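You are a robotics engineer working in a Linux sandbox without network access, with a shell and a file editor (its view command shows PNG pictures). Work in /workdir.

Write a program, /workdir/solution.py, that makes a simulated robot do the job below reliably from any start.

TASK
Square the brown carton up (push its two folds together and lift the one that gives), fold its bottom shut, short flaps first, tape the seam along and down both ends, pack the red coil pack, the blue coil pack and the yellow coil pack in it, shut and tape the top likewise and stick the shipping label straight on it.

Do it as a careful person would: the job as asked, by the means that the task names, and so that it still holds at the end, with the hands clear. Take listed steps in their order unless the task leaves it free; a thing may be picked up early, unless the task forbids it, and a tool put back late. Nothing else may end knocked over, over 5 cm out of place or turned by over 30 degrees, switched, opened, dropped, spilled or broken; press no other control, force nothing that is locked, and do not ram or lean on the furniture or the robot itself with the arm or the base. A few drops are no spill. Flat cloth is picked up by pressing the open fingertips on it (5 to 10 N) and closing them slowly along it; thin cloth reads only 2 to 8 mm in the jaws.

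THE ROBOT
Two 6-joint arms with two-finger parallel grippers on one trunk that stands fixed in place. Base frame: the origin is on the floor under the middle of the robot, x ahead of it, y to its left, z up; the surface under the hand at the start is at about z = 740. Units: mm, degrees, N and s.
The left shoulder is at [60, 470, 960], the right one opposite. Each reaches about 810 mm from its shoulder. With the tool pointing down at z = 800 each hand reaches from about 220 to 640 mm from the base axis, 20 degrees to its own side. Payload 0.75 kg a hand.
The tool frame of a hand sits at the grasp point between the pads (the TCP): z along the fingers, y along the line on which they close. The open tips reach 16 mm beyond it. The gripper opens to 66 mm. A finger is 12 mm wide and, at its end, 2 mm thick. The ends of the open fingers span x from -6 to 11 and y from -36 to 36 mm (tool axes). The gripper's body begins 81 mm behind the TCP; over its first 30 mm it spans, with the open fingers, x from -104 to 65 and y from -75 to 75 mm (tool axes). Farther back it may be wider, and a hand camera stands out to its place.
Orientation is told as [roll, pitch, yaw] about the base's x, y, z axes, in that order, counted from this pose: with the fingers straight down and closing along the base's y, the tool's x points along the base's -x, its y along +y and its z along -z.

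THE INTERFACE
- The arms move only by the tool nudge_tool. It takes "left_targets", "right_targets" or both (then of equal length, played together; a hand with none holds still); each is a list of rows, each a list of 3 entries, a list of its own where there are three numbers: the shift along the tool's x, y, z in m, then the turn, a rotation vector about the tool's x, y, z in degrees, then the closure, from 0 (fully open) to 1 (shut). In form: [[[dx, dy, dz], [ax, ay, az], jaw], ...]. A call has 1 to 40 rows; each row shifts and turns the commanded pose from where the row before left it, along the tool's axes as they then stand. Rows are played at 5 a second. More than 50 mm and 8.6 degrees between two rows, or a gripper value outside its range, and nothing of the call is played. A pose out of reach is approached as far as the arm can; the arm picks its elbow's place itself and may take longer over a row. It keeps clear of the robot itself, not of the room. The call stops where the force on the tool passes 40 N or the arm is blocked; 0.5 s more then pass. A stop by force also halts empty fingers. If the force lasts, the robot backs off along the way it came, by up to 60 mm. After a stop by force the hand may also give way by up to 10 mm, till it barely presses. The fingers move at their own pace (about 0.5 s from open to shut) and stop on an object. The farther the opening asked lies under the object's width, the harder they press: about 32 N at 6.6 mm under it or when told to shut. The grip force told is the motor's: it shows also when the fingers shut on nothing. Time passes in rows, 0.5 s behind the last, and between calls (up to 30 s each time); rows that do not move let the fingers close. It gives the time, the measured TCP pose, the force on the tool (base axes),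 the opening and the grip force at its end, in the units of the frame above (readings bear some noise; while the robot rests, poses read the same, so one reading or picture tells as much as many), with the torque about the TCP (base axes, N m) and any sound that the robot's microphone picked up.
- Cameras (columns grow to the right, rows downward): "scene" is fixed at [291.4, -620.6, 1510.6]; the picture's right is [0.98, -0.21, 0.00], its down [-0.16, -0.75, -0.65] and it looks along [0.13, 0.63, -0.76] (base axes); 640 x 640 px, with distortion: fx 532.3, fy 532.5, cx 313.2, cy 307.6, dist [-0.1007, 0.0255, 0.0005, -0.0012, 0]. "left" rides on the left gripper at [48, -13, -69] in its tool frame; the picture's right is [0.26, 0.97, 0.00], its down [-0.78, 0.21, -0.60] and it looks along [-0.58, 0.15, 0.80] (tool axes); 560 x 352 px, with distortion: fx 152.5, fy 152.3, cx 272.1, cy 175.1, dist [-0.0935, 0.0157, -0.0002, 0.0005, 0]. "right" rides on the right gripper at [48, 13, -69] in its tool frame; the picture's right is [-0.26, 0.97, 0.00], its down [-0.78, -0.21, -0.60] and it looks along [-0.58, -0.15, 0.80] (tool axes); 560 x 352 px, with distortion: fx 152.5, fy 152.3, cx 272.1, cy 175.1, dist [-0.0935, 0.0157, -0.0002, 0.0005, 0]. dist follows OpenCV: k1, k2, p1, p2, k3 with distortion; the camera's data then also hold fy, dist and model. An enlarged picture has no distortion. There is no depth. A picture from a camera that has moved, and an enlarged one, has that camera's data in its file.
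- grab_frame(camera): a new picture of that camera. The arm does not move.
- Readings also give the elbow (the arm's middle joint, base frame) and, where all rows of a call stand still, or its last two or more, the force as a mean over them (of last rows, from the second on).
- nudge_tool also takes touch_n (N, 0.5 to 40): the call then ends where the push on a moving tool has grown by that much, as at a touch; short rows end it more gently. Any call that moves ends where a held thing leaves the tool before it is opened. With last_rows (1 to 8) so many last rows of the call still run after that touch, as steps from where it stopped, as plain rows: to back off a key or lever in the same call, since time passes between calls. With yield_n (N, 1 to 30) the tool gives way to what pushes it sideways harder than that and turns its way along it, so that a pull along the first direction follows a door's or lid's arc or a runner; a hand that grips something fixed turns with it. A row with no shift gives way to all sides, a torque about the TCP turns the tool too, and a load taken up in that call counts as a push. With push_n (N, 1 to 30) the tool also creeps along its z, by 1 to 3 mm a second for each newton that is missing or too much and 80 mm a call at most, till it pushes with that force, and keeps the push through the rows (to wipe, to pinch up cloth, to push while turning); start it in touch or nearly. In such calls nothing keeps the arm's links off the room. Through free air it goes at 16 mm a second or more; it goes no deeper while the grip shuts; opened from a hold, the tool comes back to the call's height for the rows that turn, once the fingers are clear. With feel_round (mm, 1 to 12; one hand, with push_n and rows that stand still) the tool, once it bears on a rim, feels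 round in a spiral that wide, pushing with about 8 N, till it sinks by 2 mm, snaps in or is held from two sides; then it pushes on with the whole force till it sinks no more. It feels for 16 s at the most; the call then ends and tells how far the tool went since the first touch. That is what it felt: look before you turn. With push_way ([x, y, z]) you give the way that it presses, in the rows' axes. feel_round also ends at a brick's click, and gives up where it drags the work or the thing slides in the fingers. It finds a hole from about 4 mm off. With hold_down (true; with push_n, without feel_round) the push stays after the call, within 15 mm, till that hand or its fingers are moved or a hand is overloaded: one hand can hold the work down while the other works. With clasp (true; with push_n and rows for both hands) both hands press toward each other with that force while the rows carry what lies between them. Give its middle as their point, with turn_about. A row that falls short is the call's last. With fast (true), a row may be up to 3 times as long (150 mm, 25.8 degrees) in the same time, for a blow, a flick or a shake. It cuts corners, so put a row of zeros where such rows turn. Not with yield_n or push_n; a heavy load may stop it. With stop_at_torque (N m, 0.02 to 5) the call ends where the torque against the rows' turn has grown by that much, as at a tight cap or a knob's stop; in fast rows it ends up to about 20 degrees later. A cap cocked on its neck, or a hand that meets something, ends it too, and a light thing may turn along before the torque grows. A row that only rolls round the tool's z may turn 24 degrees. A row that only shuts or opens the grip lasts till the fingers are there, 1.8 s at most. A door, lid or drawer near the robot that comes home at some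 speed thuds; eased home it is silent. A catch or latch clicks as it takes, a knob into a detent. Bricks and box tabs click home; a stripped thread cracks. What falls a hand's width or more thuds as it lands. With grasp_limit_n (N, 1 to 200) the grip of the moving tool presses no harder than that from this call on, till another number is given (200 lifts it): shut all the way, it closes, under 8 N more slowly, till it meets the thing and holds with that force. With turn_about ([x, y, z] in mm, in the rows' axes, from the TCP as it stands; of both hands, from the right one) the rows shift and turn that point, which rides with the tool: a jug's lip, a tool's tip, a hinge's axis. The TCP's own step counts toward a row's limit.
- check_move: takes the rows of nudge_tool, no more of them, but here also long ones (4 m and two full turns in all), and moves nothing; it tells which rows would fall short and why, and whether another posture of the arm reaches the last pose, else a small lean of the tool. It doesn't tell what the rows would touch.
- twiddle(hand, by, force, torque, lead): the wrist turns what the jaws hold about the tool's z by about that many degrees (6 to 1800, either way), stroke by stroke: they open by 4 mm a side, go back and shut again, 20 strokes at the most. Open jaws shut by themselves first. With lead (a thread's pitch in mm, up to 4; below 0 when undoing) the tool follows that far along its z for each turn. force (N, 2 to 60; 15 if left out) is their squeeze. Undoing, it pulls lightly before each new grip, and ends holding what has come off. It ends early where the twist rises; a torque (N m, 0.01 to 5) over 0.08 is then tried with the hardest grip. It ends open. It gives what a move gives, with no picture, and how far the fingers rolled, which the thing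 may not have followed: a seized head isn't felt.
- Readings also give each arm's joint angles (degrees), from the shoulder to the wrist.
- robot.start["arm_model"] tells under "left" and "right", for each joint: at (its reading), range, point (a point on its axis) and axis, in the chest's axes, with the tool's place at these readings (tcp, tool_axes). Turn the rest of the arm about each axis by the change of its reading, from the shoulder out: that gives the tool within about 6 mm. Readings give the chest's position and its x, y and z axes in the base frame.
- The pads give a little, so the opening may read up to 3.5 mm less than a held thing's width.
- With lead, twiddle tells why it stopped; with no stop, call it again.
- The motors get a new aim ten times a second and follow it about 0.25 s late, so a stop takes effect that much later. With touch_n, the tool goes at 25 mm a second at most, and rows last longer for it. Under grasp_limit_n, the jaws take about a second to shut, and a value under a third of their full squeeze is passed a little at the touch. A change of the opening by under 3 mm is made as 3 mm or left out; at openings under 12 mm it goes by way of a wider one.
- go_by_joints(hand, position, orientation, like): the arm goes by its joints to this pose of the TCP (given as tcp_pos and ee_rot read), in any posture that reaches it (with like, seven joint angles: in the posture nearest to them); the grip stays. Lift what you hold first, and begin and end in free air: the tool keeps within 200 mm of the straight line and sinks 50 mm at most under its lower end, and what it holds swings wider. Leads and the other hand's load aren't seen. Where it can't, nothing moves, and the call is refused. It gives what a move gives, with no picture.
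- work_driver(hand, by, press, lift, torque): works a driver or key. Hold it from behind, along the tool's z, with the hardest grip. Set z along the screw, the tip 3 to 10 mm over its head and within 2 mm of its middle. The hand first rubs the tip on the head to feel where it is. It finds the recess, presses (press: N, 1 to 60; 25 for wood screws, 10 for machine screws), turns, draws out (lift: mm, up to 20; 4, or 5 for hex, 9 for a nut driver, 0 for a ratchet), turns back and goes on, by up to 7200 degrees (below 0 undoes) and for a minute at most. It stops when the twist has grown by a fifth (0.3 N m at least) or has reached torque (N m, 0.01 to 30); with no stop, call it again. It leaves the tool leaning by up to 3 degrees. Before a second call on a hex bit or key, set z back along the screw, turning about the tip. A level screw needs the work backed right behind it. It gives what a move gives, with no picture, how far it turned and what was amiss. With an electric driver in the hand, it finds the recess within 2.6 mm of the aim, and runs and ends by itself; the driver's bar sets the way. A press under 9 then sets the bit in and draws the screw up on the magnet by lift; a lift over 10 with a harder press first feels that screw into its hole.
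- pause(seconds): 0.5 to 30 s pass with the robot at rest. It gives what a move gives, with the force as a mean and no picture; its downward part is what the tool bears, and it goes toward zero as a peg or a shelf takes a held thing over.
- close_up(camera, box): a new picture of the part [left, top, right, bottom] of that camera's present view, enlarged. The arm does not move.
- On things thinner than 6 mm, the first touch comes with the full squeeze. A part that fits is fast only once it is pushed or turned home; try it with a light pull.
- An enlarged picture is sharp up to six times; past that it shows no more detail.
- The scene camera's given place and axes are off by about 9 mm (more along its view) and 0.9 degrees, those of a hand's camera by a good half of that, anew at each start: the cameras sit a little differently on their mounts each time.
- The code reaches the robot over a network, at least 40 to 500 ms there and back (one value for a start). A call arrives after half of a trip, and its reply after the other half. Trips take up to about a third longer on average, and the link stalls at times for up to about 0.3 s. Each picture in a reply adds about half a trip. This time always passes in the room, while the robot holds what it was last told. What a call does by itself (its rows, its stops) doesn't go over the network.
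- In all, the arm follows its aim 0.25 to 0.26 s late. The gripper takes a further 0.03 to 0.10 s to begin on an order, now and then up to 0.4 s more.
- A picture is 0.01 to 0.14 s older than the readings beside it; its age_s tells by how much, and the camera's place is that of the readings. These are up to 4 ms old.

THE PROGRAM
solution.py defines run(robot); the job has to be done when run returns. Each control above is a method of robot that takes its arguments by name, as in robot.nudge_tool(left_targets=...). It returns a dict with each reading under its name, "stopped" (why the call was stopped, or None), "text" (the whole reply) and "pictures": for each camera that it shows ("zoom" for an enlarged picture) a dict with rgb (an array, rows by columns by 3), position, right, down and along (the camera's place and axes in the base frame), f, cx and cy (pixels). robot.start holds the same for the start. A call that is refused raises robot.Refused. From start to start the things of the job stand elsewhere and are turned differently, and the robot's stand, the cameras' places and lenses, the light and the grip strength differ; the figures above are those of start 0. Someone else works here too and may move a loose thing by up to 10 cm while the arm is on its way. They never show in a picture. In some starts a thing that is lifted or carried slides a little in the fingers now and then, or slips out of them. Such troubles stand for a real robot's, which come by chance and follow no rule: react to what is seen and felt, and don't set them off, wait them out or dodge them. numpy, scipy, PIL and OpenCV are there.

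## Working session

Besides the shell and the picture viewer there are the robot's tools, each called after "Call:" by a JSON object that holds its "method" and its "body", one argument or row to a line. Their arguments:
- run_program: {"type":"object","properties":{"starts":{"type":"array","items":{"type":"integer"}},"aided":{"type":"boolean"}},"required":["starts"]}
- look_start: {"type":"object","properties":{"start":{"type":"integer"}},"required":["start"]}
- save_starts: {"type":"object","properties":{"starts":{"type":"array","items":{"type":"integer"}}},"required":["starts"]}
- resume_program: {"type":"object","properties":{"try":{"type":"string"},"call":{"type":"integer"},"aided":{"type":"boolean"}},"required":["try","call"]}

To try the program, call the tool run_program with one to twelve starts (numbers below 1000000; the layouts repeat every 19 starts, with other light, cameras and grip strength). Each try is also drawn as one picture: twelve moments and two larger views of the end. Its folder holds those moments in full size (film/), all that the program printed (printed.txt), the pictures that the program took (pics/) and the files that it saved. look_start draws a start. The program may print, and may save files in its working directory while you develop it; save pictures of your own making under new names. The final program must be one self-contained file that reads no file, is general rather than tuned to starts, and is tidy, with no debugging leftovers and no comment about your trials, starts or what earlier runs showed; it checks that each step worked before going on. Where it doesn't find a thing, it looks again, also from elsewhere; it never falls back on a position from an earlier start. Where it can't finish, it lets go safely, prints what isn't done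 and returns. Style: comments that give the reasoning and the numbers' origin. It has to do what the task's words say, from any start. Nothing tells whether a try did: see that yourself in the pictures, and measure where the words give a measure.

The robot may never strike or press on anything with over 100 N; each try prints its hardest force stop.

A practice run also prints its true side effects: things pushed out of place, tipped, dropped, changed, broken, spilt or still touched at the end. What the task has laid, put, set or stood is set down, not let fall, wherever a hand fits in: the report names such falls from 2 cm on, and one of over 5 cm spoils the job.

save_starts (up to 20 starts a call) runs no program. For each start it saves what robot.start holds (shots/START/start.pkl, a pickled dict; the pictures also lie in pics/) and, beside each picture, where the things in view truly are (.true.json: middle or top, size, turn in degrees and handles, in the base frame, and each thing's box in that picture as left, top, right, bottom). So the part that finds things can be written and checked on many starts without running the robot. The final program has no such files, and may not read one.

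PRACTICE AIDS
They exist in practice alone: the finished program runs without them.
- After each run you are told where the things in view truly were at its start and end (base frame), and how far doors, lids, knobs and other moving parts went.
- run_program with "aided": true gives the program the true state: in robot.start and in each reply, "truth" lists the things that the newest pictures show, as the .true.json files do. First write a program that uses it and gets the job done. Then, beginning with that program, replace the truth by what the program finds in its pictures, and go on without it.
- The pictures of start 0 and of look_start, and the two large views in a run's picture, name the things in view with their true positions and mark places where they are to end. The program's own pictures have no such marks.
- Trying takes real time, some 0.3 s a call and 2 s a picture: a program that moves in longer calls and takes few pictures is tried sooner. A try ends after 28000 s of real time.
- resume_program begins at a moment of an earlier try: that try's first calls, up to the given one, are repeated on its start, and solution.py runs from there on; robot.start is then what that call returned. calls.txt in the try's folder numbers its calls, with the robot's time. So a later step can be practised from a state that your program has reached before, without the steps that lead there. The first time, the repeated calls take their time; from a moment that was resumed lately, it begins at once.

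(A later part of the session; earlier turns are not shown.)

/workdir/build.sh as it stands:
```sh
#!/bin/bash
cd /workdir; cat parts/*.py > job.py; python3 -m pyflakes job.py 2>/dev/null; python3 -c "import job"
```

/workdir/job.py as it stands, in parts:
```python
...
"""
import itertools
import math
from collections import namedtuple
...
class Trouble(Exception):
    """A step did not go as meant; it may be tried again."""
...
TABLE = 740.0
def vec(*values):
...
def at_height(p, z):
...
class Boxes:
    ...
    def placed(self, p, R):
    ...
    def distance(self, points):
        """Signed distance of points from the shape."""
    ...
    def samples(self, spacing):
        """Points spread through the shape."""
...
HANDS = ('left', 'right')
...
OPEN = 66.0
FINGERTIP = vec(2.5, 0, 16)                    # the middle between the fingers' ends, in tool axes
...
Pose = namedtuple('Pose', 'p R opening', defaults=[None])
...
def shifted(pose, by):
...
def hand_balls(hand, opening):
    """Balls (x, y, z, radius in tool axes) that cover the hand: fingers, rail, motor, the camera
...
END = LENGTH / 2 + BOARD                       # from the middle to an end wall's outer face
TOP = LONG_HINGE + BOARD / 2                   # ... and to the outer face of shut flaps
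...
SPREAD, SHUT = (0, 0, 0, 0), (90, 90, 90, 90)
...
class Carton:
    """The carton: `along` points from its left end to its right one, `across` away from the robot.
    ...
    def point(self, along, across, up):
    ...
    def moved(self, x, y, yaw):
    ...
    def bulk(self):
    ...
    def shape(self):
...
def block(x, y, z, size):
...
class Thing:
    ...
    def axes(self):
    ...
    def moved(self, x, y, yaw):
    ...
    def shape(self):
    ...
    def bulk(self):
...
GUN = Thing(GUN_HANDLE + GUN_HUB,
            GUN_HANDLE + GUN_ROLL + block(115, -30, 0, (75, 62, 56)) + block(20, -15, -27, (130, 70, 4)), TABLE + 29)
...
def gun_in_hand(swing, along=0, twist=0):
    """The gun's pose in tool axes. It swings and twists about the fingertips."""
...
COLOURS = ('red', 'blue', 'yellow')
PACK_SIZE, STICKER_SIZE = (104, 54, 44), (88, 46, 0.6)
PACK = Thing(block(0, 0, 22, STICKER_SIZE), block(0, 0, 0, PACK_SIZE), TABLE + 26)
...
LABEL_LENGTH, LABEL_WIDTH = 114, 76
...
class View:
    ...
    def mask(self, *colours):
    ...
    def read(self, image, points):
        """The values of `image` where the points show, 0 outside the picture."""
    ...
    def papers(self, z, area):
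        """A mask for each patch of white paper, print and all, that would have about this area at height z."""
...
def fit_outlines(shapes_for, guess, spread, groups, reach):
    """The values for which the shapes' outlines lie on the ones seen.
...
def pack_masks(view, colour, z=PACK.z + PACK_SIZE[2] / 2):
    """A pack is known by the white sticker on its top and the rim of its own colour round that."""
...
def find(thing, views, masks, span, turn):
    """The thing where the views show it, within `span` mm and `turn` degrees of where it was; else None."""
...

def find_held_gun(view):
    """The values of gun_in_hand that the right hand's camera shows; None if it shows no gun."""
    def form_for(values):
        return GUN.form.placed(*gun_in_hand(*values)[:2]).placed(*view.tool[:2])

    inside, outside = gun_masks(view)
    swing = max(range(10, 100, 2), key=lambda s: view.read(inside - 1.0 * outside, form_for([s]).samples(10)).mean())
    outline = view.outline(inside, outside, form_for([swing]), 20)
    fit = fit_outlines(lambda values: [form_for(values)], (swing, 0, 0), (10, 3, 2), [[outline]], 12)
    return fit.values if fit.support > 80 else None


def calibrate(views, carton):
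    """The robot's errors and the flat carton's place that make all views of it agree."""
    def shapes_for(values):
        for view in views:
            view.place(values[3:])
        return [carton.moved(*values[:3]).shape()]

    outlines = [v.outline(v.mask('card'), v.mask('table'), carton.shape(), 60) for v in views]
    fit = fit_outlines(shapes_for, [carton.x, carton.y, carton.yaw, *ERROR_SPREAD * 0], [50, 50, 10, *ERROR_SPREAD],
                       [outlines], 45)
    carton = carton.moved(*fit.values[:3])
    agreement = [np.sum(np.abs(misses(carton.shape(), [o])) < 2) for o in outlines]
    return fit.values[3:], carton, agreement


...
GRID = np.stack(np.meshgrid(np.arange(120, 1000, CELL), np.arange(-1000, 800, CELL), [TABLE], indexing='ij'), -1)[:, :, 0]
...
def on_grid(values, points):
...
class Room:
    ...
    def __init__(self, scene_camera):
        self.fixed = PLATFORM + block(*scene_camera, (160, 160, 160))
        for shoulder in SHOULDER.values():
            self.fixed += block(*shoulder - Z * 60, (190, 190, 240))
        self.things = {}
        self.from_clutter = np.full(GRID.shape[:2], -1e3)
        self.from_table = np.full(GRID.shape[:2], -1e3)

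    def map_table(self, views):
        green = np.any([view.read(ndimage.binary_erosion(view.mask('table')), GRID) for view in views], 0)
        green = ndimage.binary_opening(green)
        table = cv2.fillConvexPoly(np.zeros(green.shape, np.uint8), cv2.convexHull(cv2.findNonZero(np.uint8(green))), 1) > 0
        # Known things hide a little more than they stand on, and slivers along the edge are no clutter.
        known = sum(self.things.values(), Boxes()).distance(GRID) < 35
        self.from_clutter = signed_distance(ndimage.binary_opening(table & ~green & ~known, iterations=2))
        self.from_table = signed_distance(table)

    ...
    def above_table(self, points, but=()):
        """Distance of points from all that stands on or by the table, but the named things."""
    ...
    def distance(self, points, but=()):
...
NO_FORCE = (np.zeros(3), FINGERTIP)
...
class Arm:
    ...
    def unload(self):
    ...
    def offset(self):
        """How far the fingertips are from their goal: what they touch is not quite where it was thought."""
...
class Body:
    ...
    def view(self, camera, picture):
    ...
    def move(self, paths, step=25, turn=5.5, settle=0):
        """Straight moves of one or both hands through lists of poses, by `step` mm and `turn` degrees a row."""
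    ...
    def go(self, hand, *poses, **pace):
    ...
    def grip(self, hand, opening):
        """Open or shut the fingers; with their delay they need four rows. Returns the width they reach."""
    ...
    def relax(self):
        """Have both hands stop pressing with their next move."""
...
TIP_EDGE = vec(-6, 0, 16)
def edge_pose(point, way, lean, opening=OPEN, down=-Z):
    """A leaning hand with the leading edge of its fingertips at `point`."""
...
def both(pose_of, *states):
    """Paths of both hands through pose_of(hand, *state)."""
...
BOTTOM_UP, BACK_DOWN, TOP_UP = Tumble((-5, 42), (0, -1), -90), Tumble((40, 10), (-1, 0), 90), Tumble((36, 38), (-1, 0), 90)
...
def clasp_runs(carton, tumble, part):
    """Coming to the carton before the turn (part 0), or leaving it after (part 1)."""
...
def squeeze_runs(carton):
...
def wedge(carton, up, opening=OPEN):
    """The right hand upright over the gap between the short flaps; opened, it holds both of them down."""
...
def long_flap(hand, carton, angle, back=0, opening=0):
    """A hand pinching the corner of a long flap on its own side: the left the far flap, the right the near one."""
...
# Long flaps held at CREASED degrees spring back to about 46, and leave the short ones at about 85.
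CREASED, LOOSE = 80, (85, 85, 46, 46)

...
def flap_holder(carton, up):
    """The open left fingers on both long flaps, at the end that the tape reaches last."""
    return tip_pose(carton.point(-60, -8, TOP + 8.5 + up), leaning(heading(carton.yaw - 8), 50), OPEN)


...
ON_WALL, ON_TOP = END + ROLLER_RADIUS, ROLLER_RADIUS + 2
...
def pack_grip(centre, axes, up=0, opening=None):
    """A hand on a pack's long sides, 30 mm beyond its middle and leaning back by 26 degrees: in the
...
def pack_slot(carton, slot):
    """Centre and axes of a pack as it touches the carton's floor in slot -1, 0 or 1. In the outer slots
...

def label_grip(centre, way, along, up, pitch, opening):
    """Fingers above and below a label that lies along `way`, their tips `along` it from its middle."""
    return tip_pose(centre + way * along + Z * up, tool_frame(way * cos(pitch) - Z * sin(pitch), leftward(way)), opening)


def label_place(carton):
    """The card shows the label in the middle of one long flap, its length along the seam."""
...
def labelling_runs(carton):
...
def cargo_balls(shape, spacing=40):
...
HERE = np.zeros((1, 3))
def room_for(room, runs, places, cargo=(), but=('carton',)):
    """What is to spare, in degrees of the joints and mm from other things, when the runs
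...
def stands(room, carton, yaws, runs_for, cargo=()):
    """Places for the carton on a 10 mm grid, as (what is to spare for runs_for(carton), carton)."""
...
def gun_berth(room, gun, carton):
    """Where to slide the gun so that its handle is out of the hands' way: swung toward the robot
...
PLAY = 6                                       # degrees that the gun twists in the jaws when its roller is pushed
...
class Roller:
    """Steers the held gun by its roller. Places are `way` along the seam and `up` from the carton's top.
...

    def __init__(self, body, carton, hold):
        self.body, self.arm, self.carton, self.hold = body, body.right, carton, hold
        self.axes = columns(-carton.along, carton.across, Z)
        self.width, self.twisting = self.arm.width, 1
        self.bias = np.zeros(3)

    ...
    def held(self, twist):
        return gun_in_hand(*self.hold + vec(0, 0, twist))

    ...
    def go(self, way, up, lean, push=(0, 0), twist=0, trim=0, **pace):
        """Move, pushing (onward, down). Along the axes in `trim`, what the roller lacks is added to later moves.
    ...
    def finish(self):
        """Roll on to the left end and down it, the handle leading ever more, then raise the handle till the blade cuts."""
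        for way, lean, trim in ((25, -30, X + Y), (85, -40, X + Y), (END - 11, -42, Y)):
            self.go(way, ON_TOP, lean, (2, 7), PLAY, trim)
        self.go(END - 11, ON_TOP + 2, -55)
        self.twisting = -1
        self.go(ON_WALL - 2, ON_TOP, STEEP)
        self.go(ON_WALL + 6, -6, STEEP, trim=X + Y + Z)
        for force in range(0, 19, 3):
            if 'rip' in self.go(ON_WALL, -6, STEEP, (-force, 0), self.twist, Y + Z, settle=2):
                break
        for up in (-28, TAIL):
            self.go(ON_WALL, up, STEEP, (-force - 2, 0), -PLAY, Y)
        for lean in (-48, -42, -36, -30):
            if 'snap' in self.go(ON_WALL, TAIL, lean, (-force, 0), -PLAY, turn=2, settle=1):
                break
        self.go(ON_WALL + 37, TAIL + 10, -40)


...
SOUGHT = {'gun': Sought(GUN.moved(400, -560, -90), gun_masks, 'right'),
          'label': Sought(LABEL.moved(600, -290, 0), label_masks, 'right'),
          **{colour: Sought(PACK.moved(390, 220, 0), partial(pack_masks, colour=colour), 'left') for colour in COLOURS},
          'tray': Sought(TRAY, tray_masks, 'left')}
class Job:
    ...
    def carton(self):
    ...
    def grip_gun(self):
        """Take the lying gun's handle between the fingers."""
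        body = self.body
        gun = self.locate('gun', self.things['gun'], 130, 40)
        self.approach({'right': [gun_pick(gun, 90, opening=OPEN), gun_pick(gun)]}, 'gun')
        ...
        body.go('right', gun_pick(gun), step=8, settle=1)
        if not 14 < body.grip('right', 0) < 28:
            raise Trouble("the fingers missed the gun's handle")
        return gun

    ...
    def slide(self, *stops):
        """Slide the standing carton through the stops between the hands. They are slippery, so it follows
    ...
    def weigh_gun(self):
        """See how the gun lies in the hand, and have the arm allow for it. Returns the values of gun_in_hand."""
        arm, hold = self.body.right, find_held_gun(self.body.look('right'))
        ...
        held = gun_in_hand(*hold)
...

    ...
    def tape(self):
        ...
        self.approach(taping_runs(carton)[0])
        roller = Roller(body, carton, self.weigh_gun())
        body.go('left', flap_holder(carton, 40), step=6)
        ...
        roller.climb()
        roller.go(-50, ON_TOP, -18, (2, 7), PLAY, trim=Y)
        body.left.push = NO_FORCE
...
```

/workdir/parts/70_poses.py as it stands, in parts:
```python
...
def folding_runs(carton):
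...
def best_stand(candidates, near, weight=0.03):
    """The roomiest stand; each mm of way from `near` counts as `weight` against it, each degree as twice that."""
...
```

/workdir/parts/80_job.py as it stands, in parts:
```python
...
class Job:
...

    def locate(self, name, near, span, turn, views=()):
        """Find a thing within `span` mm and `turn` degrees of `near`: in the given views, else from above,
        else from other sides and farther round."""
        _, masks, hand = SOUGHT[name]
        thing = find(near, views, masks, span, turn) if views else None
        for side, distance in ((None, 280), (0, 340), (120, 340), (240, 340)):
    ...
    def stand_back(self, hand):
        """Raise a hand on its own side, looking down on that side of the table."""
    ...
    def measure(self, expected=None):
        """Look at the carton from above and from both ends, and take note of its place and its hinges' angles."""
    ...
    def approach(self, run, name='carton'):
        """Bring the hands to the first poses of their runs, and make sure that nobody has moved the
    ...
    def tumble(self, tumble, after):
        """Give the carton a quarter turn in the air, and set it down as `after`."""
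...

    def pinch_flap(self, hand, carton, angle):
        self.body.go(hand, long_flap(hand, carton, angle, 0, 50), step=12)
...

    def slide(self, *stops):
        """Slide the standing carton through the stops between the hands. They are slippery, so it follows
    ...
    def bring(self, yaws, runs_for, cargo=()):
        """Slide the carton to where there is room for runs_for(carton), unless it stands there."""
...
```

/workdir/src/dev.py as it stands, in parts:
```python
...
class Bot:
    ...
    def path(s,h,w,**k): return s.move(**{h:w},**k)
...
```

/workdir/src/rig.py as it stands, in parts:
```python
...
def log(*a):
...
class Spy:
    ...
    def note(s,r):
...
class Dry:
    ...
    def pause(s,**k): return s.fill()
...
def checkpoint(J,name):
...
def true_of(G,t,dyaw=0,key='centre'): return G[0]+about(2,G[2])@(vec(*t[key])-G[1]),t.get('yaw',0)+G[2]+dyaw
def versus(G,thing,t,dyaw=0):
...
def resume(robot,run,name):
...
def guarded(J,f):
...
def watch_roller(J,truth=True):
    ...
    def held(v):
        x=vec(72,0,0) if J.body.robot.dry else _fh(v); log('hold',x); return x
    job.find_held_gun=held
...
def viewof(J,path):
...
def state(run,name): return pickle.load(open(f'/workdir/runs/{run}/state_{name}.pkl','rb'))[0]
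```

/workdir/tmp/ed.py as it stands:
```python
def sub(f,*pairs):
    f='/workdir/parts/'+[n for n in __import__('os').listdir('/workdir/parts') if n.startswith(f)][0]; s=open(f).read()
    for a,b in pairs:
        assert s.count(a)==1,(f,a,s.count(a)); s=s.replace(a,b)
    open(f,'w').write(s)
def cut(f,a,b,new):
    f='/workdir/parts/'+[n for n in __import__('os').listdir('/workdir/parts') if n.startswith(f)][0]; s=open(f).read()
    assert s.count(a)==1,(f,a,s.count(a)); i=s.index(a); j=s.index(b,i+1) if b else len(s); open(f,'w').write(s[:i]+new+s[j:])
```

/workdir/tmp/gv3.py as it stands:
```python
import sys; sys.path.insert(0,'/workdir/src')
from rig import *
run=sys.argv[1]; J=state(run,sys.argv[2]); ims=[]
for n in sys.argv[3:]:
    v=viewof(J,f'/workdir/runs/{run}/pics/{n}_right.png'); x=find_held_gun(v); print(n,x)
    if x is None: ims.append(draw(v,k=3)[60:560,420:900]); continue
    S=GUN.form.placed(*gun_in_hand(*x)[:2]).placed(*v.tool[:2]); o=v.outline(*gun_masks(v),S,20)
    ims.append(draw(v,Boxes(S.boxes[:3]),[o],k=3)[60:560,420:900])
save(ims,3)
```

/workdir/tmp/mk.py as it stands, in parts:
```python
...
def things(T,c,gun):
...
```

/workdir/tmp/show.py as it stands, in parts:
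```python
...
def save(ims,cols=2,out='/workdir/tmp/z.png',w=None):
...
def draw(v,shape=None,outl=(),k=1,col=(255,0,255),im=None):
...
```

View /workdir/tmp/z.png

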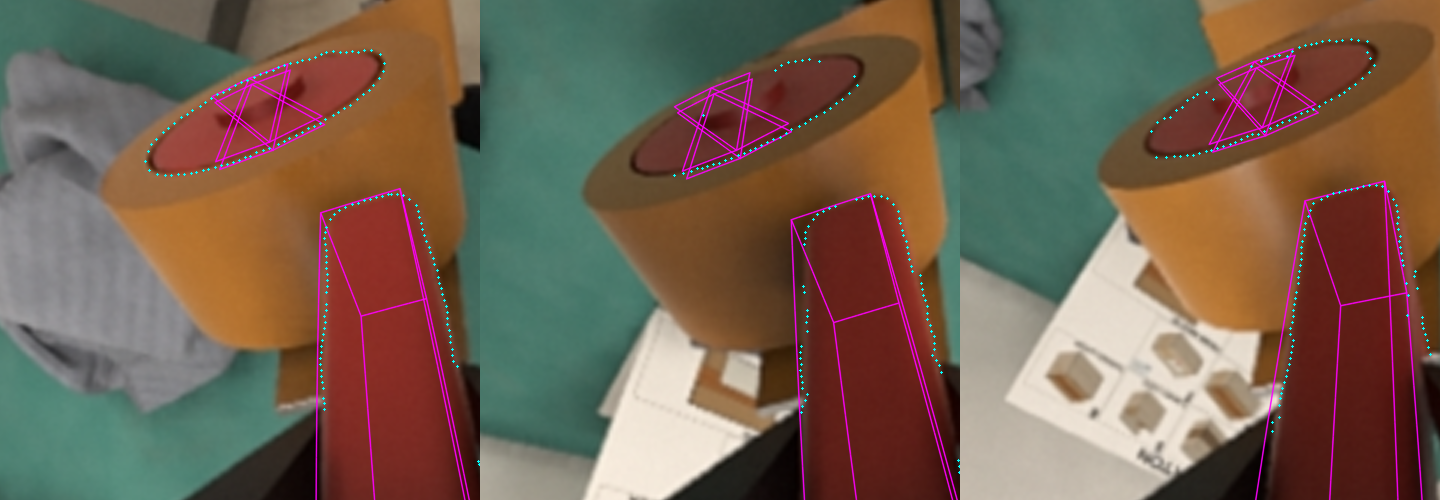

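```bash
cd /workdir
python3 - <<'E'
import sys; sys.path.insert(0,'tmp')
from ed import *
cut('40','def find_held_gun','def calibrate','''def find_held_gun(view):
    """The gun's swing in the right hand and how far it has slid along, as that hand's camera shows; None if it shows no gun."""
    def form_for(values):
        return GUN.form.placed(*gun_in_hand(*values)[:2]).placed(*view.tool[:2])

    red = view.mask('red')
    swing = max(range(10, 100, 2), key=lambda s: view.read(red, form_for([s]).samples(10)).mean())
    outline = view.outline(red, view.lit & ~red, form_for([swing]), 20)
    fit = fit_outlines(lambda values: [form_for(values)], (swing, 0, 0), (10, 3, 3), [[outline]], 15)
    return fit.values[:2] if fit.support > 80 else None


''')
sub('75',("return gun_in_hand(*self.hold + vec(0, 0, twist))","return gun_in_hand(*self.hold, twist)"),
("def __init__(self, body, carton, hold):","def __init__(self, body, carton, hold, width):"),
("self.width, self.twisting = self.arm.width, 1","self.width, self.twisting = width, 1"),
("(END - 11, -42, Y)","(END - 12, -42, Y)"),("self.go(END - 11, ON_TOP + 2, -55)","self.go(END - 14, ON_TOP + 2, -55)"),
("for lean in (-48, -42, -36, -30):","for lean in range(-48, -17, 6):"))
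sub('80',("roller = Roller(body, carton, self.weigh_gun())","roller = Roller(body, carton, self.weigh_gun(), self.handle_width)"),
("roller.go(-50, ON_TOP, -18, (2, 7), PLAY, trim=Y)","roller.go(-50, ON_TOP, -18, (2, 7), 2, trim=Y)"),
("""        if not 14 < body.grip('right', 0) < 28:
""","""        self.handle_width = body.grip('right', 0)
        if not 14 < self.handle_width < 28:
"""),("        self.things = {}\n","        self.things = {}\n        self.handle_width = None\n"),
(" Returns the values of gun_in_hand."," Returns its swing and slide."))
sub('70',('''def label_grip(''','''SLOTS = dict(zip(COLOURS, (0, 1, -1)))


def packing_run(hand, centre, axes):
    return {hand: [pack_grip(centre, axes, up, OPEN) for up in (170, 60, 0)]}


def label_grip('''))
E
sed -i 's/x=vec(72,0,0) if/x=vec(72,0) if/' src/rig.py; ./build.sh; python3 tmp/gv3.py 077_start14 held 269 277 340
cat > tmp/pk.py <<'E'
import sys; sys.path.insert(0,'/workdir/src')
from rig import *
for s in (0,1,3,7,8,13,14,15):
    J=state(f'069_start{s}','survey'); r=J.room
    for k in SOUGHT: t=J.things[k]; J.note(k,SOUGHT[k].thing.moved(t.x,t.y,t.yaw))
    J.note('gun',gun_berth(r,J.things['gun'],J.carton))
    picks=np.vstack([np.c_[p.p+B[:,:3]@p.R.T,B[:,3]] for B in [hand_balls('left',OPEN)] for c in COLOURS for p in packing_run('left',J.things[c].centre,J.things[c].axes)['left']])
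    up=Carton(0,0,-90,False,other_flaps=SHUT); out=[]
    edge=GRID[:,85,0][r.from_table[:,85]<0].min()
    for yaw in (-120,-110,-100,-90,-80):
        C=stands(r,up,[yaw],lambda c:[packing_run('left',*pack_slot(c,k)) for k in(-1,0,1)]+[squeeze_runs(c)])
        P=np.array([(c.x,c.y,0) for _,c in C]); d=(up.moved(0,0,yaw).shape().distance(picks[:,:3]-P[:,None])-picks[:,3]).min(1)+5
        sp=np.minimum([a for a,_ in C],d); i=sp.argmax(); c=C[i][1]
        out.append(f'{yaw}:{sp[i]:3.0f}({c.x:.0f},{c.y:.0f}) T{room_for(r,[clasp_runs(c,TOP_UP,1)],HERE)[0]:3.0f}')
    t=J.things['tray']; print(s,'edge',edge,f'tray({t.x:.0f},{t.y:.0f})',' | '.join(out))
E
python3 tmp/pk.py
```

```text
269 [70.1 -1.9]
277 [70.4 -0.9]
340 [70.5 -3.8]
0 edge 210.0 tray(344,247) -120: -3(350,-30) T-16 | -110:  2(310,-40) T-21 | -100:  4(300,-40) T-11 | -90:  8(290,-30) T -1 | -80:  3(300,-30) T-10
1 edge 250.0 tray(374,234) -120: -7(340,-50) T-24 | -110:  1(320,-40) T-16 | -100:  2(310,-40) T -3 | -90:  1(290,-40) T -1 | -80: -7(310,-40) T -3
3 edge 250.0 tray(372,205) -120:-11(340,-50) T-24 | -110: -8(330,-50) T-14 | -100: -7(290,-60) T-13 | -90: -9(280,-60) T -1 | -80: -8(310,-40) T -3
7 edge 240.0 tray(394,200) -120:-18(340,-60) T-24 | -110: -8(310,-40) T-21 | -100: -7(290,-60) T-13 | -90: -7(290,-50) T -1 | -80: -9(290,-50) T-13
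8 edge 250.0 tray(442,278) -120:  1(390,-10) T-14 | -110:  8(370,0) T-10 | -100: 13(340,0) T  4 | -90: 13(330,0) T 22 | -80:  9(340,0) T  4
13 edge 210.0 tray(351,244) -120: -4(350,-40) T-18 | -110:  2(310,-40) T-21 | -100:  4(300,-40) T-10 | -90:  3(290,-40) T -1 | -80: -4(300,-40) T-10
14 edge 290.0 tray(462,119) -120:-30(340,-360) T-30 | -110:-30(320,-360) T-30 | -100:-30(310,-360) T-25 | -90:-30(290,-360) T -1 | -80:-30(310,-360) T -3
15 edge 200.0 tray(352,243) -120: -7(370,-30) T-34 | -110:  2(310,-40) T-21 | -100:  4(300,-40) T-10 | -90:  3(290,-40) T -1 | -80: -4(300,-40) T-10
```

```bash
cd /workdir && python3 - <<'E'
import sys; sys.path.insert(0,'tmp')
from ed import *
cut('70','SLOTS = ','def label_grip','''SLOTS = dict(zip(COLOURS, (0, 1, -1)))


def packing_run(hand, centre, axes, height=170):
    return {hand: [pack_grip(centre, axes, up, OPEN) for up in (height, height / 3, 0)]}


''')
open('parts/70_poses.py','a').write('''def relay_spot(room):
    """A free place on the table that both hands reach: the left one cannot reach into the carton."""
    places = vec(*itertools.product(range(260, 480, 10), range(-120, 100, 10), [0]))
    found = []
    for yaw in range(-45, 16, 15):
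        pack = replace(PACK, z=TABLE + PACK_SIZE[2] / 2, yaw=yaw)
        points = places[:, None] + pack.bulk().samples(27)
        spare = np.min([room.above_table(points).min(1) - 20, -on_grid(room.from_table, points).max(1) - 10,
                        room_for(room, [packing_run(hand, pack.centre, pack.axes, 70) for hand in HANDS], places, but=())], 0)
        found.append((spare.max(), pack.moved(*places[spare.argmax(), :2], yaw)))
    return max(found, key=lambda entry: entry[0])


''')
E
./build.sh
cat > tmp/pk.py <<'E'
import sys; sys.path.insert(0,'/workdir/src')
from rig import *
for s in (0,1,3,7,8,13,14,15):
    J=state(f'069_start{s}','survey'); r=J.room
    for k in SOUGHT: t=J.things[k]; J.note(k,SOUGHT[k].thing.moved(t.x,t.y,t.yaw))
    J.note('gun',gun_berth(r,J.things['gun'],J.carton))
    up=Carton(0,0,-90,False,other_flaps=SHUT); out=[]
    runs=lambda c:[packing_run('right',*pack_slot(c,k)) for k in(-1,0,1)]+[clasp_runs(c,TOP_UP,1)]
    C=stands(r,up,(-90,-80),runs)
    for y in (-150,-200,-250,-300):
        c=best_stand(C,up.moved(370,y,-90),0.1); J.note('carton',c); sp,p=relay_spot(r)
        out.append(f'({c.x:.0f},{c.y:.0f},{c.yaw}) {[a for a,b in C if b is c][0]:3.0f} F{room_for(r,folding_runs(c),HERE)[0]:3.0f} R{sp:3.0f}({p.x:.0f},{p.y:.0f},{p.yaw})')
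    print(s,' | '.join(out))
E
python3 tmp/pk.py
```

```text
0 (380,-140,-90)  14 F 14 R 19(280,40,0) | (400,-150,-90)  15 F 13 R 22(290,40,15) | (410,-240,-80)  11 F-90 R 22(280,-60,-45) | (370,-300,-80)   7 F-30 R 22(280,-60,-45)
1 (380,-140,-90)  14 F 14 R 12(310,40,-15) | (400,-150,-90)  15 F 13 R 16(320,40,0) | (440,-200,-90)  14 F-30 R 22(320,-20,-15) | (430,-260,-80)  12 F-30 R 22(320,-40,-45)
3 (380,-160,-90)  12 F 12 R 14(310,20,-30) | (400,-170,-90)  13 F 11 R 17(320,20,-15) | (440,-200,-90)  14 F-30 R 22(320,-20,-15) | (410,-270,-80)  11 F-30 R 22(320,-40,-45)
7 (350,-90,-90)  18 F 20 R-13(340,-90,-15) | (400,-180,-90)  12 F  9 R 21(310,10,0) | (440,-200,-90)  14 F-30 R 22(310,-20,-15) | (370,-300,-80)   7 F-30 R 22(310,-50,-45)
8 (390,-80,-90)  22 F 21 R -1(300,90,15) | (390,-80,-90)  22 F 21 R -1(300,90,15) | (440,-200,-90)  14 F-30 R 22(320,-20,-15) | (440,-240,-80)  14 F-30 R 22(320,-40,-45)
13 (380,-140,-90)  14 F 14 R 19(280,40,0) | (400,-140,-90)  16 F 14 R 21(280,30,0) | (440,-140,-80)  20 F -4 R 22(290,20,0) | (400,-290,-80)  10 F-30 R 22(280,-60,-45)
14 (370,-150,-90)  11 F 13 R-12(330,30,-45) | (400,-160,-90)  14 F 12 R-11(340,0,-45) | (450,-200,-80)  17 F-90 R  4(350,-40,-30) | (370,-300,-80)   7 F-30 R 15(360,-60,-45)
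15 (380,-140,-90)  14 F 14 R 19(280,40,0) | (400,-150,-90)  15 F 13 R 22(290,40,15) | (420,-210,-90)  11 F-30 R 22(290,-20,-30) | (410,-280,-80)  11 F-30 R 22(280,-60,-45)
```

```bash
cd /workdir && cat tmp/mv.py; python3 tmp/mv.py 075_start14 176
```

```text
"""mv.py RUN N.. : draw measurements (refitted); unexplained points red"""
import sys; sys.path.insert(0,'/workdir/src')
from rig import *
ims=[]; d=sorted(glob.glob(f'/workdir/runs/{sys.argv[1]}*'))[0]
for n in sys.argv[2:]:
    D=pickle.load(open(f'{d}/m{int(n):03d}.pkl','rb')); V=unpack_views(D['views'],D['casts'],D['errors'])
    room=D.get('room') or pickle.load(open(d+'/state_parked.pkl','rb'))[0].room; c,sh=find_carton(D['expected'],V,room); print(n,cs(c),round(sh,2))
    for v in V:
        o=v.outline(*carton_masks(v),c.shape(),60,room.on_bare_table); im=draw(v,c.shape(),[],2,(255,255,255)); u=(v.pixels(c.centre)*2).astype(int); h=250 if v.camera!='scene' else 230
        if o.sights.shape[1]:
            r=misses(c.shape(),[o]); ok=misses(c.shape(),[o],1)>r+.05; print('  ',v.camera,len(r),np.percentile(r,[5,25,50,75,95]),round(ok.mean(),2))
            for p,a,k in zip(v.pixels(v.origin+o.sights[0]@v.axes.T*300),r,ok): cv2.circle(im,tuple(int(x) for x in (p+.5)*2),2,(255,255,0) if not k else (0,255,255) if abs(a)<3 else (255,0,0),-1)
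        im=np.pad(im,((h,h),(h,h),(0,0)))[u[1]:u[1]+2*h,u[0]:u[0]+2*h] if (u>0).all() else im
        ims.append(cv2.resize(im,(380,380),interpolation=cv2.INTER_AREA))
save(ims,3)
176 (396.6,-145.5) -87.3 w89 f[85 84 44 25] 0.98
   right 202 [-1.4 -0.5  0.1  0.4  1.7] 1.0
   right 174 [-1.6 -0.7 -0.4 -0.2  0.7] 0.99
   left 194 [-2.7 -1.2 -0.4  0.4  2. ] 1.0
```

View /workdir/tmp/z.png

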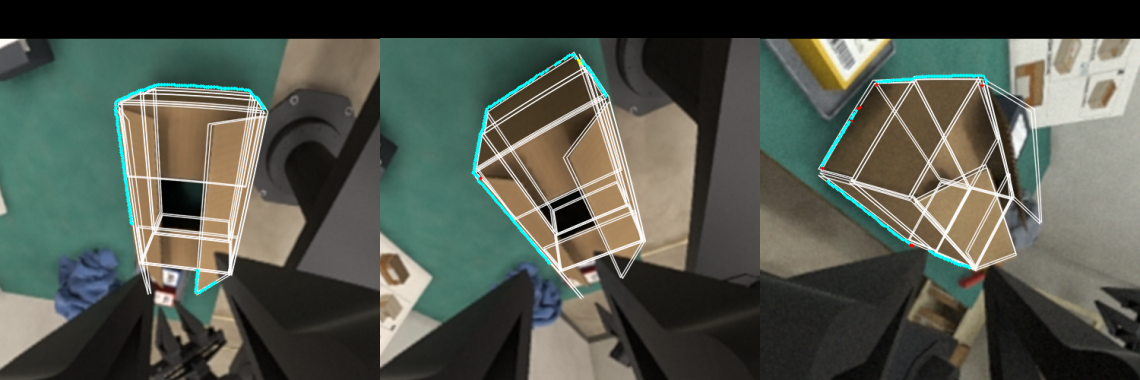

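```bash
cd /workdir && python3 - <<'E'
import sys; sys.path.insert(0,'tmp')
from ed import *
sub('70',("carton.point(-60, -8, TOP + 8.5 + up)","carton.point(-60, -2, TOP + 8.5 + up)"),("CREASED, LOOSE = 80,","CREASED, LOOSE = 83,"),
('''def relay_spot(room):
    """A free place on the table that both hands reach: the left one cannot reach into the carton."""
''','''def relay_spot(room):
    """The roomiest place on the table where both hands reach a pack, and what is to spare there."""
'''))
sub('50',('''    def map_table(self, views):''','''    def supposing(self, name, thing):
        """The room as it would be with a thing elsewhere."""
        room = copy.copy(self)
        room.things = {**self.things, name: thing.bulk()}
        return room

    def map_table(self, views):'''))
sub('10',("import itertools\n","import copy\nimport itertools\n"))
cut('80','    def pinch_flap','    def slide(self','''    def pinch_flap(self, hand, angle):
        body = self.body
        body.go(hand, long_flap(hand, self.carton, angle, 0, 50), step=12)
        if body.grip(hand, 0) < 1.2:
            raise Trouble('the fingers missed a long flap')

    def bend_flap(self, hand, start, end, force):
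        arm = self.body.arms[hand]
        arm.push = (-Z * force, FINGERTIP)
        angles = np.linspace(start, end, int(abs(end - start)) // 7 + 2)
        self.body.go(hand, *(long_flap(hand, self.carton, angle) for angle in angles), step=6, turn=3)
        if arm.width < 1.2 or np.linalg.norm(arm.offset) > 22:
            raise Trouble('a long flap does not follow the fingers')

    def fold(self):
        """Fold the long flaps over the short ones. Those stand up far enough to jam them, so the right
        hand holds them down until the far flap has them covered."""
        body, carton = self.body, self.carton
        near, far = np.clip(carton.flaps[2:], 0, 50)
        _, wedging, pinching = folding_runs(carton)
        if far < 20:
            self.approach({**wedging, 'left': pinching['left']})
            body.go('right', wedge(carton, 12, 50), step=15)
            body.grip('right', OPEN)
            body.right.push = (-Z * 2, FINGERTIP)
            body.go('right', wedge(carton, -18), step=4, settle=2)
        else:
            self.approach({'left': [long_flap('left', carton, far, 60, 50), *pinching['left']]})
        self.pinch_flap('left', far)
        self.bend_flap('left', far, 60, 3)
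        if far < 20:
            body.right.push = NO_FORCE
            body.go('right', wedge(carton, -18, 40), wedge(carton, 100, 40), step=15)
        self.bend_flap('left', 60, CREASED, 3)
        body.approach('right', [long_flap('right', carton, near, 60, 50), *pinching['right']])
        self.pinch_flap('right', near)
        self.bend_flap('right', near, CREASED, 4)
        body.pause(6)
        body.relax()
        for state in ((55, 0, 0), (46, 0, 25), (46, 60, 25)):
            body.move(both(long_flap, (carton, *state)), step=10, settle=1)
        self.measure(replace(carton, flaps=LOOSE))

''')
sub('80',('''    def locate(self, name, near, span, turn, views=()):''','''    def locate(self, name, near, span, turn, views=(), hand=None):'''),
('''        _, masks, hand = SOUGHT[name]
''','''        masks, hand = SOUGHT[name].masks, hand or SOUGHT[name].hand
'''))
open('parts/80_job.py','a').write('''
    # ------------------------------------------------------------------------------- packing

    def lay_on_side(self):
        """The first of two quarter turns from bottom up to top up."""
        def runs(carton):
            return [clasp_runs(carton, BACK_DOWN, 1), clasp_runs(carton, TOP_UP, 0)]

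        self.bring(range(-100, -79, 5), lambda carton: [clasp_runs(carton, BACK_DOWN, 0)])
        lying = Carton(0, 0, 0, flaps=SHUT)
        self.tumble(BACK_DOWN, best_stand(stands(self.room, lying, (-90, -80), runs), self.carton))

    def stand_upright(self):
        """The second: to a place that leaves room to hand the packs over."""
        def runs(carton):
            return [clasp_runs(carton, TOP_UP, 1), *(packing_run('right', *pack_slot(carton, slot)) for slot in SLOTS.values())]

        upright = Carton(0, 0, 0, lying=False, other_flaps=SHUT)
        candidates = stands(self.room, upright, (-90, -80), runs)
        options = [best_stand(candidates, upright.moved(380, y, -90), 0.1) for y in (-160, -220, -280)]
        self.tumble(TOP_UP, max(options, key=lambda carton: min(relay_spot(self.room.supposing('carton', carton))[0], 10)))

    def take_pack(self, hand, colour):
        body, arm = self.body, self.body.arms[hand]
        pack = self.locate(colour, self.things[colour], 130, 40, hand=hand)
        run = packing_run(hand, pack.centre, pack.axes, 70)
        self.approach(run, colour)
        body.go(hand, run[hand][-1], step=10, settle=1)
        if not 46 < body.grip(hand, 0) < 60:
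            raise Trouble(f'the fingers missed the {colour} pack')
        del self.room.things[colour]
        tool = arm.goal
        held = Pose(tool.R.T @ (pack.centre - tool.p), tool.R.T @ pack.axes)
        arm.load, arm.cargo = (PACK_WEIGHT, held.p), cargo_balls(PACK.body.placed(held.p, held.R), 27)
        body.go(hand, pack_grip(pack.centre, pack.axes, 70), step=15)

    def set_pack_down(self, hand, centre, axes, height):
        """Lower the held pack till it stands, and let go."""
        body, arm = self.body, self.body.arms[hand]
        above, near, down = (pack_grip(centre, axes, up) for up in (height, 20, -3))
        body.go(hand, near, step=12, settle=1)
        lack = -at_height(arm.offset, 0)
        body.go(hand, shifted(down, lack), step=6, settle=2)
        if arm.offset[2] > 16:
            raise Trouble('a pack does not go down')
        arm.unload()
        body.grip(hand, OPEN)
        body.go(hand, above, step=15)

    def pack(self, colour):
        """The left hand alone reaches the tray and the right alone the carton's floor, so the pack goes by way of the table."""
        body, pack = self.body, self.things[colour]
        if room_for(self.room, [packing_run('right', pack.centre, pack.axes, 70)], HERE, but=(colour, 'tray'))[0] < 0:
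            spot = relay_spot(self.room)[1]
            self.take_pack('left', colour)
            body.approach('left', [pack_grip(spot.centre, spot.axes, up) for up in (70, 0)])
            self.set_pack_down('left', spot.centre, spot.axes, 70)
            self.note(colour, spot)
            self.stand_back('left')
        self.take_pack('right', colour)
        slot = pack_slot(self.carton, SLOTS[colour])
        self.approach({'right': [pack_grip(*slot, up) for up in (170, 60, 0)]})
        self.set_pack_down('right', *slot, 170)
        self.measure()

    # ----------------------------------------------------------------------------- labelling

    def take_label(self):
        """Pinch the end that overhangs the feeder, and peel the label up and back off its backing."""
        body = self.body
        label = self.locate('label', self.things['label'], 130, 40)
        at = partial(label_grip, label.centre, label.axes[:, 0])
        peeling = [at(along, up, 25, 0) for along, up in ((-47, 15), (-55, 40), (-70, 75), (-90, 130))]
        self.approach({'right': [at(-100, 25, 25, 30), at(-42, 0, 25, 30), *peeling]}, 'label')
        body.go('right', at(-70, 0, 25, 30), step=10, settle=1)
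        body.go('right', shifted(at(-42, -2, 25, 30), -body.right.offset), step=5, settle=1)
        body.grip('right', 0)
        body.go('right', *peeling, step=5, settle=1)
        body.right.cargo = cargo_balls(block(0, -20, 65, (LABEL_WIDTH, 60, 100)))

    def stick_label(self):
        """The label hangs from the fingers. Its far end is touched down first, and the rest laid round that."""
        body = self.body
        at = partial(label_grip, *label_place(self.carton), pitch=40)
        self.approach(labelling_runs(self.carton)[0])
        body.go('right', at(-3, 100, opening=0), step=10, settle=2)
        lack = -body.right.offset
        arc = [at(LABEL_LENGTH / 2 - math.sqrt(98 ** 2 - up ** 2), up, opening=0) for up in (75, 55, 30, 4)]
        body.go('right', *(shifted(pose, lack) for pose in arc), step=4, settle=1)
        body.right.unload()
        body.go('right', shifted(at(-41, 6, opening=8), lack), settle=3)
        body.go('right', shifted(at(-90, 7, opening=8), lack), step=3)
        body.go('right', at(-100, 50, opening=8))

    def press_label(self):
        """Smooth the label down with both fingertips: along its middle, then along its edges."""
        body = self.body
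        centre, way = label_place(self.carton)
        for opening in (16, 54):
            def wiper(along, up):
                return edge_pose(centre + way * along + Z * up, way, 30, opening)

            body.approach('right', [wiper(45, 40), wiper(-45, 0)])
            body.go('right', wiper(45, 4), step=8)
            body.right.push = (-Z * 6, TIP_EDGE)
            body.go('right', wiper(45, 0), settle=4)
            body.go('right', wiper(-48, 0), step=5, settle=2)
            body.relax()
            body.go('right', wiper(-48, 15), step=3)
            body.go('right', wiper(-48, 45))
''')
sub('30',("PACK_SIZE, STICKER_SIZE = (104, 54, 44), (88, 46, 0.6)","PACK_SIZE, STICKER_SIZE, PACK_WEIGHT = (104, 54, 44), (88, 46, 0.6), 1.5"))
E
./build.sh; cat > solution.py <<'E'
import sys; sys.path.insert(0,'/workdir/src')
from rig import *
def run(robot):
    J=resume(robot,'077_start14','put'); body=J.body; watch_roller(J); J.handle_width=21.7
    def steps():
        J.lay_on_side(); checkpoint(J,'lying'); J.stand_upright(); checkpoint(J,'upright')
        for c in COLOURS:
            J.pack(c); checkpoint(J,c); log(versus(J.G,J.carton,None),[true_of(J.G,body.robot.T[c+' coil pack']),body.robot.T[c+' coil pack'].get('tilt')])
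    guarded(J,steps)
E
python3 dry.py 14; cat tmp/log.txt
```

```text
14 dry ok, rows 1212 cpu 10.1
## checkpoint lying call 348 t None
## checkpoint upright call 369 t None
## checkpoint red call 405 t None
(410,-280,-80) [(array([472.3, 201.3, 766. ]), np.float64(-95.35948600661082)), 0]
## checkpoint blue call 440 t None
(410,-280,-80) [(array([461.7, 114.3, 766. ]), np.float64(-97.35948600661082)), 0]
## checkpoint yellow call 475 t None
(410,-280,-80) [(array([452.2,  30.4, 766. ]), np.float64(-95.35948600661082)), 0]
```

Call:
{"method": "resume_program", "body": {
  "try": "077_start14",
  "call": 308,
  "aided": true
}}

```text
start 14: the program ran to its end; ended at 759 s after 69 calls; force stops 0; side effects: none; picture: runs/078_start14/film.png
truly, at the start (base frame, mm): brown carton middle [472.0, -173.0, 742.0], turned -104.0 degrees; red coil pack middle [475.0, 210.0, 766.0], turned -95.0 degrees; brown carton inside top [429.0, -163.0, 818.0], turned -104.0 degrees; blue coil pack middle [465.0, 123.0, 766.0], turned -97.0 degrees; yellow coil pack middle [455.0, 35.0, 766.0], turned -94.0 degrees; shipping label middle [683.0, -325.0, 815.0], turned -75.0 degrees; brown carton back bottom flap middle [351.0, -298.0, 751.0], turned to 0.0 degrees (shut 90.0, open 0.0); brown carton front bottom flap middle [386.0, -152.0, 742.0], turned to 0.0 degrees (shut 90.0, open 0.0); brown carton left bottom flap middle [398.0, -119.0, 748.0], turned to 0.0 degrees (shut 90.0, open 0.0); brown carton back wall middle [437.0, -319.0, 751.0], turned to 178.0 degrees (shut 90.0, open 0.0); brown carton left wall middle [481.0, -139.0, 748.0], turned to 2.0 degrees (shut 90.0, open 0.0); grey pack tray middle [465.0, 123.0, 747.0], turned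 -96.0 degrees; brown carton back top flap middle [523.0, -340.0, 751.0], turned to 0.0 degrees (shut 90.0, open 0.0); brown carton front top flap middle [559.0, -194.0, 742.0], turned to 0.0 degrees (shut 90.0, open 0.0); brown carton left top flap middle [563.0, -159.0, 748.0], turned to 0.0 degrees (shut 90.0, open 0.0); label feeder middle [708.0, -318.0, 777.0], turned -75.0 degrees
truly, at the end (base frame, mm): brown carton middle [495.0, -259.0, 792.0], turned -80.0 degrees; red coil pack middle [475.0, 210.0, 766.0], turned -95.0 degrees; brown carton inside top [419.0, -272.0, 748.0], turned -80.0 degrees; blue coil pack middle [465.0, 123.0, 766.0], turned -97.0 degrees; yellow coil pack middle [456.0, 39.0, 766.0], turned -95.0 degrees; shipping label middle [683.0, -325.0, 815.0], turned -75.0 degrees; brown carton right top flap middle [439.0, -383.0, 877.0], turned to -0.0 degrees (shut 90.0, open 0.0); brown carton back top flap middle [344.0, -287.0, 881.0], turned to 0.9 degrees (shut 90.0, open 0.0); brown carton front top flap middle [495.0, -259.0, 881.0], turned to 0.3 degrees (shut 90.0, open 0.0); brown carton right wall middle [439.0, -383.0, 792.0], turned to 89.7 degrees (shut 90.0, open 0.0); brown carton back wall middle [344.0, -287.0, 792.0], turned to 90.3 degrees (shut 90.0, open 0.0); brown carton left top flap middle [399.0, -163.0, 877.0], turned to 1.1 degrees (shut 90.0, open 0.0); grey pack tray middle [465.0, 123.0, 747.0], turned -96.0 degrees; blue work shirt middle [675.0, 238.0, 784.0], its own corners (two of the hem, then the upper outer ends) [[583.0, 230.0, 743.0], [686.0, 256.0, 742.0], [595.0, 114.0, 752.0], [608.0, 297.0, 741.0]], the middle of its top edge [784.0, 207.0, 745.0], 12% lying open; brown carton right bottom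 flap middle [432.0, -345.0, 746.0], turned to 89.8 degrees (shut 90.0, open 0.0); brown carton back bottom flap middle [381.0, -280.0, 742.0], turned to 90.0 degrees (shut 90.0, open 0.0)
truly, parts that move: brown carton back bottom flap turns from 90 (shut) to 0 (open) degrees: 0 at the start, 0 to 90.3 on the way, 90 at the end; brown carton front bottom flap turns from 90 (shut) to 0 (open) degrees: 0 at the start, 0 to 90.4 on the way, 90.1 at the end; brown carton left bottom flap turns from 90 (shut) to 0 (open) degrees: 0 at the start, 0 to 90.1 on the way, 89.8 at the end; brown carton back wall turns from 90 (shut) to 0 (open) degrees: 178 at the start, 90.3 to 178 on the way, 90.3 at the end; brown carton left wall turns from 90 (shut) to 0 (open) degrees: 2 at the start, 2 to 89.7 on the way, 89.7 at the end; brown carton back top flap turns from 90 (shut) to 0 (open) degrees: 0 at the start, 0 to 1 on the way, 0.9 at the end; brown carton front top flap turns from 90 (shut) to 0 (open) degrees: 0 at the start, -0.1 to 0.7 on the way, 0.3 at the end; brown carton left top flap turns from 90 (shut) to 0 (open) degrees: 0 at the start, 0 to 1.2 on the way, 1.1 at the end
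```

```bash
cd /workdir && cat $(ls -d runs/* | tail -1)/log.txt
```

```text
[317] force [31. 12.] ['lay_on_side1872', 'bring1795']
[327] seen (395.0,-213.5) -79.1 w89 f[90 90 87 86] 0.95 d [1. 0.] true [ 396.2 -215.3  866. ] -79.3 lb90 rb90 Fb90 bb90 lt1 rt0 Ft0 lw90
[348] seen (360.2,-240.1) -80.5 w89 f[90 90 90 90] 0.99 d [ 0. -0.] true [ 360.5 -240.1  819. ] -80.1 lb90 bb90 Fb90 lt1 bt1 rt0 lw90
## checkpoint lying call 348 t None
[359] force [32. 17.] ['stand_upright1884', 'tumble1687']
[360] force [34. 15.] ['stand_upright1884', 'tumble1688']
[369] seen (413.4,-280.3) -80.4 w90 f[2 1 1 1] 0.95 d [ 3. -0.] true [ 413.2 -281.4  792. ] -80.1 lb90 rb90 lt1 rt0 bt1 Ft0 lw90
## checkpoint upright call 369 t None
TROUBLE the red is not to be seen ['line 1918, in pack', 'line 1888, in take_pack', 'line 1506, in locate']
```

```bash
cd /workdir && cat > tmp/pv.py <<'E'
import sys; sys.path.insert(0,'/workdir/src')
from rig import *
J=state('078_start14','upright'); ims=[]; t=J.things['red']; print(t.x,t.y,t.yaw,t.z)
for f in sorted(glob.glob('/workdir/runs/078_start14/pics/*left.png'))[-4:]:
    v=viewof(J,f); m,n=pack_masks(v,'red'); print(f[-12:],v.origin,m.sum(),len(list(v.papers(788,88*46))),find(t,[v],partial(pack_masks,colour='red'),130,40) is not None)
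    im=draw(v,t.shape(),k=2); ims.append(im[:400,300:800]); ims.append(cv2.resize(np.uint8(np.dstack([m*255,n*100,(v.light>1.3)*255])),None,fx=2,fy=2)[:400,300:800])
save(ims,4,w=380)
E
python3 tmp/pv.py
```

```text
474.4063899184359 197.94066542915692 -4.612245968189464 766.0
423_left.png [ 337.1  202.2 1034.8] 0 7 False
426_left.png [ 471.6  198.5 1130.7] 0 10 False
428_left.png [ 471.7  198.5 1130.9] 0 9 False
430_left.png [ 471.9  198.5 1131. ] 0 9 False
```

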